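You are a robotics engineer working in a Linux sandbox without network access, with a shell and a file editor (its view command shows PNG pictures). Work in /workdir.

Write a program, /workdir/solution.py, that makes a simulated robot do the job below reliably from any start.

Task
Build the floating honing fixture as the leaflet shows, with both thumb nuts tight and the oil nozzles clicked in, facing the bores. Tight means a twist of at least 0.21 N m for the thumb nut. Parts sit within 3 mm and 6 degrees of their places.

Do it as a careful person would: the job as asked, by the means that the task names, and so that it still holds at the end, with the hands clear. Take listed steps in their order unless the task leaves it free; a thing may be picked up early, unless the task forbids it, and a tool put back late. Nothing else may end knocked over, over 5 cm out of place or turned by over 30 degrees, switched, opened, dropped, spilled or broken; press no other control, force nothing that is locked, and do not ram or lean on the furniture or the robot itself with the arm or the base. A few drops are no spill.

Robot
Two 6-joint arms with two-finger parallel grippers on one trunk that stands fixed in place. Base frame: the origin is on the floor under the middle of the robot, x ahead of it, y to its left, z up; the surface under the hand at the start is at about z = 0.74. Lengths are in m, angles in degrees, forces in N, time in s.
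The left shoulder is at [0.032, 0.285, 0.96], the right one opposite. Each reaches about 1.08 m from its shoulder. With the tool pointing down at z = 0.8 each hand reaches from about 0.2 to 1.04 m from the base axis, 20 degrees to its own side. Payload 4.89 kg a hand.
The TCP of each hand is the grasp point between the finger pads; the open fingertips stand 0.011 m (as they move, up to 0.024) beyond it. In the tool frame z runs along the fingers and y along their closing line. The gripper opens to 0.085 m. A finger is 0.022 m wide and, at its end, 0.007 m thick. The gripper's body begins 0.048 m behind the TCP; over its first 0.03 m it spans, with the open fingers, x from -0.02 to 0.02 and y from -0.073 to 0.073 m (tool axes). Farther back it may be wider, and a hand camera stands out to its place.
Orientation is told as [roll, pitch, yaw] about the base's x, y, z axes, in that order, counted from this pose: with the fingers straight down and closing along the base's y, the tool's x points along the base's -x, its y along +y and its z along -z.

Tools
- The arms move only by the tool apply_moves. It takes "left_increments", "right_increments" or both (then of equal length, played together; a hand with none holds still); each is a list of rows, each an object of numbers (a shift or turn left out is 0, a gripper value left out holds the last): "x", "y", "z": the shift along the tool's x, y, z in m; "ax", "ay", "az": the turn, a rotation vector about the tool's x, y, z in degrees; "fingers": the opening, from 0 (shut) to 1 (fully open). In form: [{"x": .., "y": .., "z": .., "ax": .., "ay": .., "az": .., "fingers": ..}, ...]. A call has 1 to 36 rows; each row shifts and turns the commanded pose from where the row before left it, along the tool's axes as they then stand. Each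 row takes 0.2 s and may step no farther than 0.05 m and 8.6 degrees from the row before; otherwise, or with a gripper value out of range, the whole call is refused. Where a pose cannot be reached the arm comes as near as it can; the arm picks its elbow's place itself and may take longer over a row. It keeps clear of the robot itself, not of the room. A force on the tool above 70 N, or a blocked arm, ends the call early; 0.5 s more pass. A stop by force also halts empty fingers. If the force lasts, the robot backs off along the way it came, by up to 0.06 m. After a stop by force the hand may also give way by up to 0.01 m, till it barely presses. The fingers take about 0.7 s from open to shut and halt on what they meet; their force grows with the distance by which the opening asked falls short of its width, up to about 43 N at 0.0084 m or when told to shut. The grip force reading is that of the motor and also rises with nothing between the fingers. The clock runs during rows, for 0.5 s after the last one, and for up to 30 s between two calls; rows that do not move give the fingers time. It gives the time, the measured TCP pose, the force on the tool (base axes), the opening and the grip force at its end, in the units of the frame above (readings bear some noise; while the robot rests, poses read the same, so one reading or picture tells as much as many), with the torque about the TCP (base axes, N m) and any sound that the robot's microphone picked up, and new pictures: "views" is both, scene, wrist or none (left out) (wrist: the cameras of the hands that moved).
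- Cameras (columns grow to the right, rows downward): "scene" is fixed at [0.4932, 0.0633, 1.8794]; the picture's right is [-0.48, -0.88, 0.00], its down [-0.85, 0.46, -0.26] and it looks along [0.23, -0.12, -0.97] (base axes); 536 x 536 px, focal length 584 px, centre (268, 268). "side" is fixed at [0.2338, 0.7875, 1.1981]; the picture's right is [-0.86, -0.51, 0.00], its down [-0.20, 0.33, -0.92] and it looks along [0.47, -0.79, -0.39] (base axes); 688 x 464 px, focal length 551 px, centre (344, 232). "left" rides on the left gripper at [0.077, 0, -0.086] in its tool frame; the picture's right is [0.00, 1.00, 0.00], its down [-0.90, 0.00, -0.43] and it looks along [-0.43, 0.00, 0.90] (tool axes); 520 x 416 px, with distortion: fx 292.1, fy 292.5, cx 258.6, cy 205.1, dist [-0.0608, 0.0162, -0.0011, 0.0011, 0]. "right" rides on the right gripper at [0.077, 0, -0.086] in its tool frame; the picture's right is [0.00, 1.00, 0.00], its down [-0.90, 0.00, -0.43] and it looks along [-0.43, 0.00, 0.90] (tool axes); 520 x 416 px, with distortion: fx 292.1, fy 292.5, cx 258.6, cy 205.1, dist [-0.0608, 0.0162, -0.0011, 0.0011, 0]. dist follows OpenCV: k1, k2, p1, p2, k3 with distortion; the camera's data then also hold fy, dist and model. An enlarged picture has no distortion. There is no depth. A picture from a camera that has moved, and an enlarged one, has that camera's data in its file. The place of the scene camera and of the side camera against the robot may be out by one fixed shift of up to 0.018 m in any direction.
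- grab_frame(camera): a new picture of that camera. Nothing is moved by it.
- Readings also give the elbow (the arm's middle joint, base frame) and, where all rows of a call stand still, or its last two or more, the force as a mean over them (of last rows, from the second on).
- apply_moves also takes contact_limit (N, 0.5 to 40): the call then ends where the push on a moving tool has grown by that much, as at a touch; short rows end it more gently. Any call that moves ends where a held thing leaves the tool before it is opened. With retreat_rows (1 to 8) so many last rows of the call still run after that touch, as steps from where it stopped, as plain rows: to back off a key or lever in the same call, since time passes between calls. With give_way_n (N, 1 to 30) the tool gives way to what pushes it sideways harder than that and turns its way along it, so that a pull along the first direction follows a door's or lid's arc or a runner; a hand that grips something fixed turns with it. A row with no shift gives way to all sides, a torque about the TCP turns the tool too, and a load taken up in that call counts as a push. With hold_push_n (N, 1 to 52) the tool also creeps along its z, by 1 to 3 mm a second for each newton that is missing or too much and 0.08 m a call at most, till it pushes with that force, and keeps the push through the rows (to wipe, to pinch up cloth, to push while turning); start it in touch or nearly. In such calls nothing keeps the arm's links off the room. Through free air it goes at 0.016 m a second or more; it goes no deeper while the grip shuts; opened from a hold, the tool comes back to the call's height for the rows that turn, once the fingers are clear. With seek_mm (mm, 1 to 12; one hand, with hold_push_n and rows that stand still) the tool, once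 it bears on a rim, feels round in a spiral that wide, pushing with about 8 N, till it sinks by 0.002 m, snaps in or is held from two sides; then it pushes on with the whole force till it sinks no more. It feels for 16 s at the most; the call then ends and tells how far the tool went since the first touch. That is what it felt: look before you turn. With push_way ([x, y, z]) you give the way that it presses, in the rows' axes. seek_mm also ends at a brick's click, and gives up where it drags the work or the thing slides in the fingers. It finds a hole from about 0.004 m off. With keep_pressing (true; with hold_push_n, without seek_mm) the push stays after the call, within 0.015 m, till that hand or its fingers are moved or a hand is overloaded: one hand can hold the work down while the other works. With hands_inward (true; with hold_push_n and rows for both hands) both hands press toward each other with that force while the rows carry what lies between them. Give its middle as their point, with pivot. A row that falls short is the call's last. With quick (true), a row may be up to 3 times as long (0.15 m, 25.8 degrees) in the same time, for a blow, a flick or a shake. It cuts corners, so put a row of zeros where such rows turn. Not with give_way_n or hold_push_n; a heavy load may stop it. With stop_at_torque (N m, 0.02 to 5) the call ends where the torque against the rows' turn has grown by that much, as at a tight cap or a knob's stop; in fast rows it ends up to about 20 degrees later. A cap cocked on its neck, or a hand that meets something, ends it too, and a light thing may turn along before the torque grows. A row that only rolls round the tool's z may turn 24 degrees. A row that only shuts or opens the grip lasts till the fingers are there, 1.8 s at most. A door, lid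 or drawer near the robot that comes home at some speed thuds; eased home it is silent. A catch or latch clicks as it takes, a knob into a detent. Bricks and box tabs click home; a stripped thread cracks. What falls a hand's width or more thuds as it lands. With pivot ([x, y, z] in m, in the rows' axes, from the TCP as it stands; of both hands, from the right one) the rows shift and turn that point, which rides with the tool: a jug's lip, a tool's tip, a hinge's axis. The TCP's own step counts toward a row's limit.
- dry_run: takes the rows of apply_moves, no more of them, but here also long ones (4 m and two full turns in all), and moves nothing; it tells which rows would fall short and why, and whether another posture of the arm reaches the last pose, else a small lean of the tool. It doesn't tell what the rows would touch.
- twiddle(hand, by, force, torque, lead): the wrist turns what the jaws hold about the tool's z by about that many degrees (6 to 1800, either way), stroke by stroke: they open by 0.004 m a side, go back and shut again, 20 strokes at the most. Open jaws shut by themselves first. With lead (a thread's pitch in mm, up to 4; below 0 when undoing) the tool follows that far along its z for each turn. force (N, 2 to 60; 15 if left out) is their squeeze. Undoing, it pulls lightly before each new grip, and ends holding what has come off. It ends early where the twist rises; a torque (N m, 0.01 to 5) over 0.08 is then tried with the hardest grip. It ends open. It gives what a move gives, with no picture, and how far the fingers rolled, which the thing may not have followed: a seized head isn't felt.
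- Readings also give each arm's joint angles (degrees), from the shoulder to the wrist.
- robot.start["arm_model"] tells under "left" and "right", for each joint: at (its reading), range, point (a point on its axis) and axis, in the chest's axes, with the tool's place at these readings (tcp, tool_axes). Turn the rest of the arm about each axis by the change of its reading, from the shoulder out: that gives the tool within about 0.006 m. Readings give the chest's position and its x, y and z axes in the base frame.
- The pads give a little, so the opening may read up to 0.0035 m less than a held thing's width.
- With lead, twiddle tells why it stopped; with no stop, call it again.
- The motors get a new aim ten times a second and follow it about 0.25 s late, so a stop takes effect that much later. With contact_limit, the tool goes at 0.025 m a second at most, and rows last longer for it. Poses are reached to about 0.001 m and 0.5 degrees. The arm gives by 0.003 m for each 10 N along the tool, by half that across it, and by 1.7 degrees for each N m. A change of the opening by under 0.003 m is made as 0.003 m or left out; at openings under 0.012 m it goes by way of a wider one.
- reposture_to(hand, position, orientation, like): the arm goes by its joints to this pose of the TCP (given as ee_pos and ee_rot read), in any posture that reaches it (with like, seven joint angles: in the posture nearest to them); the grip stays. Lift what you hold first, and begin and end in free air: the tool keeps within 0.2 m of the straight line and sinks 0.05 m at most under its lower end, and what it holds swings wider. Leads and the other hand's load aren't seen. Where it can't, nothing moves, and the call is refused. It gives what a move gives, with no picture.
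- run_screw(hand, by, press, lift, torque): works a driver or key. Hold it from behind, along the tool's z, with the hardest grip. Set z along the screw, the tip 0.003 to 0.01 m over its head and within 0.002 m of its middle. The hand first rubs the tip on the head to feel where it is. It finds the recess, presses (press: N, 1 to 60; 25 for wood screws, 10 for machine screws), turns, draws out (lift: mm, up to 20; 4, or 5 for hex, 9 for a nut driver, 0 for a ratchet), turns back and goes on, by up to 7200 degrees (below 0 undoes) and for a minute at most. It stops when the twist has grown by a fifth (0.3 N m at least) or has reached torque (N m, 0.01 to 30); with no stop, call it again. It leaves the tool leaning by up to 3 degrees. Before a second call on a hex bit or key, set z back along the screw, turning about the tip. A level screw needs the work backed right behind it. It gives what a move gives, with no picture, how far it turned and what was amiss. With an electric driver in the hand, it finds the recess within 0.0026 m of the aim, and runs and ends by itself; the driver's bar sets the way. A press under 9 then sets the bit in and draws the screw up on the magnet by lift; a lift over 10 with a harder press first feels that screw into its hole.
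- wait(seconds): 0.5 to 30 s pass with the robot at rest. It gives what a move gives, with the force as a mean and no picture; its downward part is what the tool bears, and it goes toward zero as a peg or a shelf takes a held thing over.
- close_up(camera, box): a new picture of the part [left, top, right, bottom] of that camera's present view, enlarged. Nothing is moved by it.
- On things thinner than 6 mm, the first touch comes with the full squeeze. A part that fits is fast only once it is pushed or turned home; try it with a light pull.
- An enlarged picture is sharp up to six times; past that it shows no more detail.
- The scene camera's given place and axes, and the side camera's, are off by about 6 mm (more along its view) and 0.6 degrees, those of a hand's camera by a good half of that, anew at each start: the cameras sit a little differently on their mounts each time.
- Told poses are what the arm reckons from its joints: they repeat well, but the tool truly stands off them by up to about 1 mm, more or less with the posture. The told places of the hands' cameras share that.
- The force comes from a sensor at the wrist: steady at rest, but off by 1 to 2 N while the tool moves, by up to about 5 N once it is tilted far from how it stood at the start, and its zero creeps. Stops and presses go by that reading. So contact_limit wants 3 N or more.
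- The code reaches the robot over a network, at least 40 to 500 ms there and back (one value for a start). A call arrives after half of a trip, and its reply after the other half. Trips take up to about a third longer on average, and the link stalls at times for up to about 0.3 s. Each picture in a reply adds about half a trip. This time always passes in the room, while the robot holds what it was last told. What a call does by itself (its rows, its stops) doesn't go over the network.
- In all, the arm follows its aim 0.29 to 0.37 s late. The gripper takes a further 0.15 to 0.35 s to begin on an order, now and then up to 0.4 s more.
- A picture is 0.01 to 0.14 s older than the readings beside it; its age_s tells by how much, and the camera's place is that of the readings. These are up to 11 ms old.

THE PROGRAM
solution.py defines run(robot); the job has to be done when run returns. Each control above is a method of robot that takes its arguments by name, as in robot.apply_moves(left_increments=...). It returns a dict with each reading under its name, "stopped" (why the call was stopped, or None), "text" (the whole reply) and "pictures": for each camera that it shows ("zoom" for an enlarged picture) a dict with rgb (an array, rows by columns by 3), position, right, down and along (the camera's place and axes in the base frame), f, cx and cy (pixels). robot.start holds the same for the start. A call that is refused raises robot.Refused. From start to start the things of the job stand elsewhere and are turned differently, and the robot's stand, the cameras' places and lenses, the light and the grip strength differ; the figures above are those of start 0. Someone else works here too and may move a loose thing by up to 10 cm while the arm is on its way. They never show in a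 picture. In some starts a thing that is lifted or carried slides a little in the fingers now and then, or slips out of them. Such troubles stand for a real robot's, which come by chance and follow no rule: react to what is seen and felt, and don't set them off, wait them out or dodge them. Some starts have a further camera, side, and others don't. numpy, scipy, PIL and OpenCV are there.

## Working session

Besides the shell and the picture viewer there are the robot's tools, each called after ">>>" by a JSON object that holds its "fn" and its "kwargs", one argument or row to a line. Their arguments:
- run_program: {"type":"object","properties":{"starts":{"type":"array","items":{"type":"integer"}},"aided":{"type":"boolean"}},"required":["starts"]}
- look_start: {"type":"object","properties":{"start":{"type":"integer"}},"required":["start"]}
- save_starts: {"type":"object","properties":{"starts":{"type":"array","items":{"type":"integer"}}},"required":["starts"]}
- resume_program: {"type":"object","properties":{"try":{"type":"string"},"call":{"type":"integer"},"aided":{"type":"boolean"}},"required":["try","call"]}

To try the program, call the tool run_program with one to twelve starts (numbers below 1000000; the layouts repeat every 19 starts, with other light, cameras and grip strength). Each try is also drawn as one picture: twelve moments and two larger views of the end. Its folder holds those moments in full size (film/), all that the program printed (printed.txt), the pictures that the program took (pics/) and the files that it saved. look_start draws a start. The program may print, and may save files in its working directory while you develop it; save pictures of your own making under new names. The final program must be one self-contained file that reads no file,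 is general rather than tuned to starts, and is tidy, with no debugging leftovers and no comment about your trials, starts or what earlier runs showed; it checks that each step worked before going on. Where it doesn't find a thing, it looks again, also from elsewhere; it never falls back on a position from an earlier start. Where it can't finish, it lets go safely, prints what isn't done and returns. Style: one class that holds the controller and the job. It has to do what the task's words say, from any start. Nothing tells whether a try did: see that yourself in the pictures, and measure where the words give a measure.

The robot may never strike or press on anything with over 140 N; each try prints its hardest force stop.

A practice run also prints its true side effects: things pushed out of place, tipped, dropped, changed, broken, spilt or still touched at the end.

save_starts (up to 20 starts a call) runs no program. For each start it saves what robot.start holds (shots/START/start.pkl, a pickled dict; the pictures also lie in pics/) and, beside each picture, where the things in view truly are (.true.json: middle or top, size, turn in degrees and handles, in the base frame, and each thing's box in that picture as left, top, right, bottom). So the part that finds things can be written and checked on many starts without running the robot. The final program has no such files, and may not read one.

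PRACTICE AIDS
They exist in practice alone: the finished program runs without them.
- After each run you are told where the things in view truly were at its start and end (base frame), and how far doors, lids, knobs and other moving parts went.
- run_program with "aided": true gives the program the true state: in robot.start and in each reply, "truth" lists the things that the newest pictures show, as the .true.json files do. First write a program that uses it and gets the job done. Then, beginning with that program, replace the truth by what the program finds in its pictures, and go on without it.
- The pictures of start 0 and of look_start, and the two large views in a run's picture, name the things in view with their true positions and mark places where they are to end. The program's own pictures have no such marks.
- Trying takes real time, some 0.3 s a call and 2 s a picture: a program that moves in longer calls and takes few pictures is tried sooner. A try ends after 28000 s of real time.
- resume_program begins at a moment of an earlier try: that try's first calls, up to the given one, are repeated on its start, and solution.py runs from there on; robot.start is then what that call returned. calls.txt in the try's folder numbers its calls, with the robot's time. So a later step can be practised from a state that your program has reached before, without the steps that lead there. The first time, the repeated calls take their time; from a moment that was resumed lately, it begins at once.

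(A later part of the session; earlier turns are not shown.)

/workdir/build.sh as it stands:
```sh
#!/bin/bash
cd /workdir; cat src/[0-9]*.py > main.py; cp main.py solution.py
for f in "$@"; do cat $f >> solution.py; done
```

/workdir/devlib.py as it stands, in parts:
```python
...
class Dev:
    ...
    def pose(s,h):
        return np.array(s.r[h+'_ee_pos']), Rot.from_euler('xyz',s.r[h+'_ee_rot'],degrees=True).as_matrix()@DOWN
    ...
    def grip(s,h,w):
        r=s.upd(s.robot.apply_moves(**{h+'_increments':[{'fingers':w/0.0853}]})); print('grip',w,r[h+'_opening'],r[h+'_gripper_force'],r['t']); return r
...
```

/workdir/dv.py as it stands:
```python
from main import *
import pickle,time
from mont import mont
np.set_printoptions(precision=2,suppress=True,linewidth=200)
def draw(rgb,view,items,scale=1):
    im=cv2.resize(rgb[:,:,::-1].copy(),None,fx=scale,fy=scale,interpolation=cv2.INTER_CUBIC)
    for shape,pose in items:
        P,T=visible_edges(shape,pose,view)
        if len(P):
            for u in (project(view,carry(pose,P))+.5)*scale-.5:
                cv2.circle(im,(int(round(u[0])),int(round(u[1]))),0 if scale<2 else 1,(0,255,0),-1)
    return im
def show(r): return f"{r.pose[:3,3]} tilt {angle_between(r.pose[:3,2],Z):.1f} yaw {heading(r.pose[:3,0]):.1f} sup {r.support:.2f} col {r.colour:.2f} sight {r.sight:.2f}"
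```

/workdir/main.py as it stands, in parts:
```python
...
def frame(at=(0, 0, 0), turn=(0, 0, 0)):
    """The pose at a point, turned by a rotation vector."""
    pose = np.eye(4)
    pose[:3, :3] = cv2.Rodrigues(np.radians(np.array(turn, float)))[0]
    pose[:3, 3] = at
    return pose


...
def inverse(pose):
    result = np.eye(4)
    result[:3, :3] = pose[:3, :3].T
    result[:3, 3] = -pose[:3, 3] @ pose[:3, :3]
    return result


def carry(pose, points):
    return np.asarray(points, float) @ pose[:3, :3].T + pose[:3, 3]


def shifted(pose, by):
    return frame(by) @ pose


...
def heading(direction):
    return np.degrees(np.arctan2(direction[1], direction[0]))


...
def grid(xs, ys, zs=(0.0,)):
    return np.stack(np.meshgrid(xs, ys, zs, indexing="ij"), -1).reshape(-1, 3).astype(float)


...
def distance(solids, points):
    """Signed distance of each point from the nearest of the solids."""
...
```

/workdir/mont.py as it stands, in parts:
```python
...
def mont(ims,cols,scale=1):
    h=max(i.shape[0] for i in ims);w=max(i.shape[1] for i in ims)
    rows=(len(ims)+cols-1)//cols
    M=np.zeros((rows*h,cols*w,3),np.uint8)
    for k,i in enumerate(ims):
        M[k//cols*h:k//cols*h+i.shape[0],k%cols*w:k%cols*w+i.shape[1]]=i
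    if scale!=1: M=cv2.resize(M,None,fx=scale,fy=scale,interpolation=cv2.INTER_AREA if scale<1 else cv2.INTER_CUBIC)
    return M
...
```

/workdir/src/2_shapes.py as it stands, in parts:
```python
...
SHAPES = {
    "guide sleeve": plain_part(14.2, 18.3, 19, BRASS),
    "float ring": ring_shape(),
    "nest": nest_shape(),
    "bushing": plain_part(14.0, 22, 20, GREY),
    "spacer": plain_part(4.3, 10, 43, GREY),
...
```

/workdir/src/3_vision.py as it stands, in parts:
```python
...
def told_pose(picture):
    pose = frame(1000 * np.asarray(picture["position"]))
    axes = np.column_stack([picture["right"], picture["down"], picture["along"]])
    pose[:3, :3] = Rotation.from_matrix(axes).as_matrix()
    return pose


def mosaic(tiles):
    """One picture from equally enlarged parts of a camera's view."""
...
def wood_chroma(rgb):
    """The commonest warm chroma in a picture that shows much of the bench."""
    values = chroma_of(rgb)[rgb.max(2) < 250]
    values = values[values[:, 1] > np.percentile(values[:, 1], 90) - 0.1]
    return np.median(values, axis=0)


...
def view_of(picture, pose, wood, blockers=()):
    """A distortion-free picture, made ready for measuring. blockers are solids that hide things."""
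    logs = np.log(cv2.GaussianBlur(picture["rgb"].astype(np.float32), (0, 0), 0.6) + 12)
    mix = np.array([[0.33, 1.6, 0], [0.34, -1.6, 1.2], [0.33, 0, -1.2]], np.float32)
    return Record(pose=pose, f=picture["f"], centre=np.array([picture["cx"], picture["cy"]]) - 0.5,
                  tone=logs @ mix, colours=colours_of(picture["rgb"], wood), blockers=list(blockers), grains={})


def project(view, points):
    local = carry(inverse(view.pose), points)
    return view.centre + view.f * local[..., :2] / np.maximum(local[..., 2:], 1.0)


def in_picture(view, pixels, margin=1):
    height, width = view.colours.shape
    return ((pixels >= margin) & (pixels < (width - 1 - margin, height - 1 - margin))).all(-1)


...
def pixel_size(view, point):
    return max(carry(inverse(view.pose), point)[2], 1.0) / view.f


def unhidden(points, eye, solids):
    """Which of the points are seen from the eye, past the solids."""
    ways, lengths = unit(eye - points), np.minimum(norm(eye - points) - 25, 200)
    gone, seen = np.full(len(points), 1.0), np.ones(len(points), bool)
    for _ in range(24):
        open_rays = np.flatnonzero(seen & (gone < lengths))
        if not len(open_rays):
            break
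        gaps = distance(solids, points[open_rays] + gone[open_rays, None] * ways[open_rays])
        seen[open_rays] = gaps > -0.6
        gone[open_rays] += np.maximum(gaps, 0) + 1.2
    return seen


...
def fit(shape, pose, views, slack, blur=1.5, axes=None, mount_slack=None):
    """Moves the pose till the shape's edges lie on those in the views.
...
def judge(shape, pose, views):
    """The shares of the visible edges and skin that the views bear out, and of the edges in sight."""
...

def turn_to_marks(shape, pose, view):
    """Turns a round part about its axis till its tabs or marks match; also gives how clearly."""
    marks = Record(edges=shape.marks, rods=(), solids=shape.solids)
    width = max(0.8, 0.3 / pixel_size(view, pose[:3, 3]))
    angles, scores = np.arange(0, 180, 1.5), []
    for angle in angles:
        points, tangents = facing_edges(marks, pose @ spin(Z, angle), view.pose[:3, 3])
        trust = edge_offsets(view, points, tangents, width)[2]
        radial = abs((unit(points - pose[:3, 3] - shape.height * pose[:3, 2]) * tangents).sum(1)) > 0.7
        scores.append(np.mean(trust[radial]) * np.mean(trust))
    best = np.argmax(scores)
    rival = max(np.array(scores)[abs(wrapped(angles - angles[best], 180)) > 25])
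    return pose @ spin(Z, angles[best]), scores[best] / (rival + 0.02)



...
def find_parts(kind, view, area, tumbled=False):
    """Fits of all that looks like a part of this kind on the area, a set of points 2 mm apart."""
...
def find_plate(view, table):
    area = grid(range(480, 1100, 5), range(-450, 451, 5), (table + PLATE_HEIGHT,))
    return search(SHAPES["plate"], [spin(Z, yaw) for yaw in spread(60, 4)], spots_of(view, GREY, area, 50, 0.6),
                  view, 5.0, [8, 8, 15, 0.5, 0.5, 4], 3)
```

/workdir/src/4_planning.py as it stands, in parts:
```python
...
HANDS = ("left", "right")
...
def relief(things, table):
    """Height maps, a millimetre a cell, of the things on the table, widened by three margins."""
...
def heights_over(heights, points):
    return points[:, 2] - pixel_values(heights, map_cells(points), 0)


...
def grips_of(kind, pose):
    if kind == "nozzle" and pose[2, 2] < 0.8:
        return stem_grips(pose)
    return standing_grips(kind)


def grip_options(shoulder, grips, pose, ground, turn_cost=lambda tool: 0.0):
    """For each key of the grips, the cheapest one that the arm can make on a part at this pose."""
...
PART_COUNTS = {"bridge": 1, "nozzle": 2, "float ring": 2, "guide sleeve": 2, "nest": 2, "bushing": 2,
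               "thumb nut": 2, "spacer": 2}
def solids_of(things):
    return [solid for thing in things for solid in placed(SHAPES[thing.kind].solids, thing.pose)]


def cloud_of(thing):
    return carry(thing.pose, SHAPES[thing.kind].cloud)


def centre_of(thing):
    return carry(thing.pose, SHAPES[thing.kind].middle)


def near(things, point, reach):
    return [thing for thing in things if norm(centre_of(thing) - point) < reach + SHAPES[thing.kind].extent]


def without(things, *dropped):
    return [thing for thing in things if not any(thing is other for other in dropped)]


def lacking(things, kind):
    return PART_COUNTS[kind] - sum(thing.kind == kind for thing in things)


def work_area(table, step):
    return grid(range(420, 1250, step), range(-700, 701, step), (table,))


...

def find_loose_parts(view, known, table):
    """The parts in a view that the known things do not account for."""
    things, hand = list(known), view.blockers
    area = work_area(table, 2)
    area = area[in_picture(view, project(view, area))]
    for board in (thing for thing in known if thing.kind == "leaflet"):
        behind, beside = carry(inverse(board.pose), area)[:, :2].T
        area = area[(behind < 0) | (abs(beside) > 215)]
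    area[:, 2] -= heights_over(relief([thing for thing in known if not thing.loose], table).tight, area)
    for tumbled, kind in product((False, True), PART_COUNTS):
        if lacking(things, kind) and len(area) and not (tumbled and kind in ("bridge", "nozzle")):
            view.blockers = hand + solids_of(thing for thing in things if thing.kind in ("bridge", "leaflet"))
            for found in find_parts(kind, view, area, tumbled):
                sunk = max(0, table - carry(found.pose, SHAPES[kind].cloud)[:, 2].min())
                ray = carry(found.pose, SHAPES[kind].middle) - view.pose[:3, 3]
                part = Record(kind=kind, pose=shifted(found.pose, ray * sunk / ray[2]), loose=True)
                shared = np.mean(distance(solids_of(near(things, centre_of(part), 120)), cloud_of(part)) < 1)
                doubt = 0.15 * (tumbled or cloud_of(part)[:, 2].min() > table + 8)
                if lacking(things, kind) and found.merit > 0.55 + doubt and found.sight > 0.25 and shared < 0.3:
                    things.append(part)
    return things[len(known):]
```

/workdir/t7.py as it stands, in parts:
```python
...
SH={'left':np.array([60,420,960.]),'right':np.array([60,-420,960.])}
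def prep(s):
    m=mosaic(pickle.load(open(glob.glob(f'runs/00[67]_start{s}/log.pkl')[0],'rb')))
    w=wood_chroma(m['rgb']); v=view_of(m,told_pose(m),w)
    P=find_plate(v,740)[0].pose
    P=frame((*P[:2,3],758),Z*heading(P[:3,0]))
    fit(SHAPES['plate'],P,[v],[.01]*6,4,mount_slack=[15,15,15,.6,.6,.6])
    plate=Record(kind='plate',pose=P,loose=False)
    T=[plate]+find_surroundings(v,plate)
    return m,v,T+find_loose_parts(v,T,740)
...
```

```bash
cd /workdir && sed -i 's/np.minimum(norm(eye - points) - 25, 200)/np.minimum(norm(eye - points) - 25, 400)/' src/3_vision.py && sed -i 's/range(420, 1250, step)/range(420, 1200, step)/' src/4_planning.py && ./build.sh && cat > t8.py <<'EOF'
from t7 import *
I=[]
for s in (21,24,25,37):
    m,v,T=prep(s)
    if s==24:
        for r in find_parts('spacer',v,work_area(740,2)): print(show(r))
    im=draw(m['rgb'],v,[(SHAPES[t.kind],t.pose) for t in T])
    b=[t for t in T if t.kind=='bridge'][0].pose[:3,3] if s!=24 else np.array([620,-30,750])
    print([(t.kind,t.pose[:3,3]) for t in T if t.kind in('float ring','guide sleeve')])
    u=project(v,b).astype(int); I.append(im[max(0,u[1]-200):u[1]+200,max(0,u[0]-200):u[0]+200])
cv2.imwrite('v/a.png',mont(I,4))
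EOF
python3 t8.py
```

```text
[('float ring', array([1057.98,  365.78,  740.72])), ('guide sleeve', array([934.5 , 170.27, 740.93])), ('float ring', array([ 749.96, -137.69,  768.62]))]
[ 821.65 -246.53  739.4 ] tilt 0.4 yaw -0.1 sup 0.76 col 0.96 sight 0.94
[618.21 -32.65 739.39] tilt 1.0 yaw 5.7 sup 0.65 col 0.96 sight 0.97
[1117.21  -41.39  740.21] tilt 1.4 yaw -0.0 sup 0.62 col 0.67 sight 0.12
[880.72 -83.15 740.58] tilt 5.0 yaw 0.2 sup 0.56 col 0.76 sight 0.94
[869.48 206.79 740.43] tilt 2.9 yaw 0.4 sup 0.58 col 0.68 sight 0.94
[932.42 413.8  739.96] tilt 3.3 yaw -0.1 sup 0.46 col 0.96 sight 0.78
[('float ring', array([808.03, 529.28, 741.04])), ('float ring', array([1123.6 ,  373.82,  740.9 ])), ('guide sleeve', array([865.26, 234.14, 740.22])), ('guide sleeve', array([924.9 ,  18.4 , 740.28]))]
[('float ring', array([697.08, 132.93, 741.45])), ('guide sleeve', array([974.49, -57.93, 740.05])), ('guide sleeve', array([771.75, -43.49, 740.43]))]
[('float ring', array([983.33, -61.51, 740.6 ])), ('guide sleeve', array([744.97,  18.14, 740.44]))]
```

View /workdir/v/a.png

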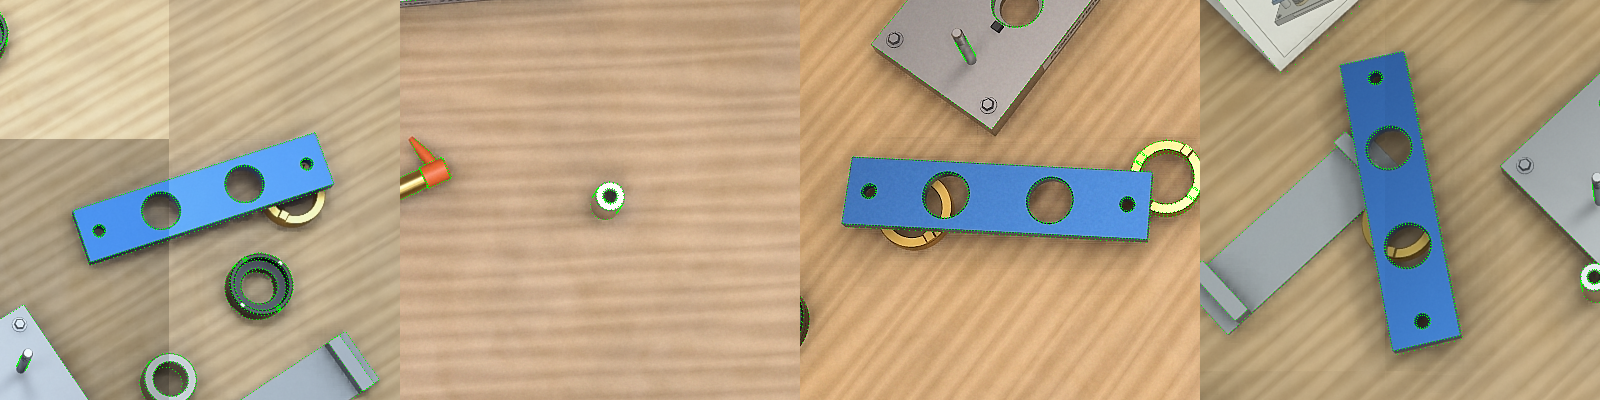

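```bash
cd /workdir && python3 - <<'EOF'
s=open('src/4_planning.py').read()
a=s.index('def find_loose_parts')
s=s[:a]+'''def find_loose_parts(view, known, table):
    """The parts in a view that the known things do not account for."""
    things, hand = list(known), view.blockers
    area = work_area(table, 2)
    area[:, 2] -= heights_over(relief([thing for thing in known if not thing.loose], table).tight, area)
    area = area[in_picture(view, project(view, area))]
    for board in (thing for thing in known if thing.kind == "leaflet"):
        behind, beside = carry(inverse(board.pose), area)[:, :2].T
        area = area[(behind < -10) | (abs(beside) > 220)]
    for tumbled, kind in product((False, True), PART_COUNTS):
        if not lacking(things, kind) or not len(area) or tumbled and kind in ("bridge", "nozzle"):
            continue
        shape = SHAPES[kind]
        view.blockers = hand + solids_of(thing for thing in things if thing.kind in ("bridge", "leaflet"))
        for found in find_parts(kind, view, area, tumbled):
            lowest = carry(found.pose, shape.cloud)[:, 2].min()
            ray = carry(found.pose, shape.middle) - view.pose[:3, 3]
            part = Record(kind=kind, pose=shifted(found.pose, ray * max(0, table - lowest) / ray[2]), loose=True)
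            shared = np.mean(distance(solids_of(near(things, centre_of(part), 120)), cloud_of(part)) < 1)
            doubt = 0.17 * (tumbled or lowest > table + 8)
            merit = judge(shape, found.pose, [view])["merit"]
            if lacking(things, kind) and merit > 0.48 + doubt and found.sight > 0.3 and shared < 0.3:
                things.append(part)
                blank(view, cloud_of(part), shape)
    return things[len(known):]
'''
open('src/4_planning.py','w').write(s)
s=open('src/3_vision.py').read()
s=s.replace('''def turn_to_marks''','''def blank(view, cloud, shape):
    """Wipes a shape's colours from the view where its cloud lies, so that they are not found twice."""
    pixels = project(view, cloud)
    column, row = np.rint(pixels[in_picture(view, pixels)]).astype(int).T
    mask = np.zeros_like(view.colours)
    mask[row, column] = np.bitwise_or.reduce(shape.skin[:, 6].astype(np.uint8))
    size = 1 + 2 * int(1.5 / pixel_size(view, cloud.mean(0)))
    view.colours &= ~cv2.dilate(mask, np.ones((size, size)))


def turn_to_marks''')
open('src/3_vision.py','w').write(s)
EOF
./build.sh; python3 t7.py | cut -c1-200 | grep -v "lack {} .*\[\]$"; cat > t9.py <<'EOF'
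from t7 import *
W=pickle.load(open('worlds.pkl','rb'))
for s,T in W.items():
    out=[]; t=time.time()
    for p in T:
        if p.loose:
            g=relief(without(T,p),740); pose=p.pose
            if p.kind not in('bridge','nozzle'): pose=frame((*pose[:2,3],740))
            best=[]
            for h in HANDS:
                o=grip_options(SH[h],grips_of(p.kind,pose),pose,g)
                if o: b=min(o.values(),key=lambda x:x.cost); best.append((round(b.cost,1),h[0],b.grip.key))
            cov=(heights_over(g.tight,cloud_of(p))<-4).mean()
            if not best or min(best)[0]>6 or cov>0.02: out.append(f"{p.kind}{centre_of(p)[:2].round()} {min(best) if best else 'NONE'} cov {cov:.2f}")
    print(s%19,'%.0fs'%(time.time()-t),'; '.join(out))
EOF
python3 t9.py
```

```text
19 8.2s ['leaflet', 'rest', 'holder'] lack {} [ 2.34 -7.4  -0.6 ] [('nest', array([6., 2., 0.]))]
21 8.2s ['leaflet', 'rest', 'holder'] lack {'float ring': 1, 'guide sleeve': 1} [10.22  3.3  -0.58] []
23 8.0s ['leaflet', 'rest', 'holder'] lack {} [ 4.68  5.89 -0.5 ] [('bridge', array([ 1.,  2., -7.]))]
24 8.1s ['leaflet', 'rest', 'holder'] lack {} [-6.96  9.69 -0.67] [('bridge', array([  4.,   2., -11.]))]
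25 9.4s ['leaflet', 'rest', 'holder'] lack {'float ring': 1} [-6.93 -4.53 -0.65] [('bridge', array([ 3.,  0., -7.]))]
26 7.6s ['leaflet', 'rest', 'holder'] lack {} [ 2.35 -5.42 -0.58] [('bridge', array([  4.,   3., -13.]))]
27 8.4s ['leaflet', 'rest', 'holder'] lack {} [-13.69  -7.43  -0.68] [('bridge', array([  3.,   0., -10.]))]
29 8.0s ['leaflet', 'rest', 'holder'] lack {'float ring': 1, 'guide sleeve': 1} [ 9.67  5.48 -0.35] []
34 8.1s ['leaflet', 'rest', 'holder'] lack {} [12.06  7.25 -0.87] [('bridge', array([  1.,   4., -13.]))]
35 8.8s ['leaflet', 'rest', 'holder'] lack {} [-7.92 -4.87 -0.66] [('bridge', array([ 5., -2., -5.])), ('float ring', array([ 7., -2., -1.])), ('guide sleeve', array([ 6.,  3., -0.])), ('nest', array(
36 8.5s ['leaflet', 'rest', 'holder'] lack {} [-10.84   3.16  -0.58] [('spacer', array([-6., -0.,  0.]))]
37 8.3s ['leaflet', 'rest', 'holder'] lack {'float ring': 1, 'guide sleeve': 1} [-0.83  2.7  -0.6 ] [('bridge', array([  2.,  -0., -13.]))]
0 2s guide sleeve[1050.  239.] (np.float64(6.1), 'l', (30, 3, 0)) cov 0.00
1 2s 
2 2s float ring[1058.  366.] (np.float64(6.2), 'l', (30, 2, 150)) cov 0.00
3 2s bridge[956.  32.] NONE cov 0.00; nest[1105.  363.] (np.float64(10.7), 'l', (50, 3, 150)) cov 0.00
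4 2s 
5 2s float ring[1123.  374.] NONE cov 0.00; guide sleeve[865. 234.] (np.float64(0.2), 'l', (0, 3, 0)) cov 0.03
6 2s float ring[697. 133.] (np.float64(0.4), 'l', (0, 2, 60)) cov 0.19
7 2s spacer[1021.  100.] (np.float64(6.3), 'l', (30, 22, 0)) cov 0.00
8 2s 
9 2s nozzle[1012. -271.] (np.float64(13.3), 'r', ('stem', 50, 30, 180)) cov 0.00
10 2s 
11 2s nozzle[ 911. -107.] NONE cov 0.00; float ring[619. 109.] NONE cov 0.50
12 2s float ring[733. 114.] NONE cov 0.01; thumb nut[1055. -238.] (np.float64(6.4), 'r', (30, 7, 0)) cov 0.00
13 2s bridge[967. 119.] (np.float64(9.2), 'l', (50, 12)) cov 0.00; float ring[936.  -1.] (np.float64(4.2), 'r', (-20, 2, 30)) cov 0.12; spacer[ 892. -216.] (np.float64(0.2), 'r', (0, 22, 0)) cov 0.05
14 2s 
15 2s float ring[797. 281.] (np.float64(0.3), 'l', (0, 2, 0)) cov 0.04; guide sleeve[743. 472.] (np.float64(0.0), 'l', (0, 3, 0)) cov 0.07
16 2s nozzle[947. -92.] (np.float64(7.5), 'l', ('stem', 40, 30, 180)) cov 0.00
17 2s bridge[1109.  215.] NONE cov 0.00; guide sleeve[1065.  338.] (np.float64(7.2), 'l', (30, 13.3, 0)) cov 0.00
18 2s 
```

```bash
cd /workdir && cat > t8.py <<'EOF'
from t7 import *
I=[]
for s,c in ((22,(980,60)),(24,(1060,330)),(28,(980,-260)),(30,(900,-110)),(31,(760,90)),(32,(960,80)),(36,(1050,230)),(35,(930,-90))):
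    m=mosaic(pickle.load(open(glob.glob(f'runs/00[67]_start{s}/log.pkl')[0],'rb')))
    v=view_of(m,told_pose(m),wood_chroma(m['rgb']))
    P=find_plate(v,740)[0].pose
    P=frame((*P[:2,3],758),Z*heading(P[:3,0]))
    fit(SHAPES['plate'],P,[v],[.01]*6,4,mount_slack=[15,15,15,.6,.6,.6])
    u=project(v,grid(c[0]-np.arange(-190,190.),c[1]-np.arange(-190,190.),(750,))).reshape(380,380,2).astype(np.float32)
    im=cv2.remap(m['rgb'][:,:,::-1].copy(),u,None,cv2.INTER_LINEAR); cv2.putText(im,str(s%19),(5,20),0,.7,(0,0,255),2); I.append(im)
cv2.imwrite('v/a.png',mont(I,4))
EOF
python3 t8.py
```

```text
(no output)
```

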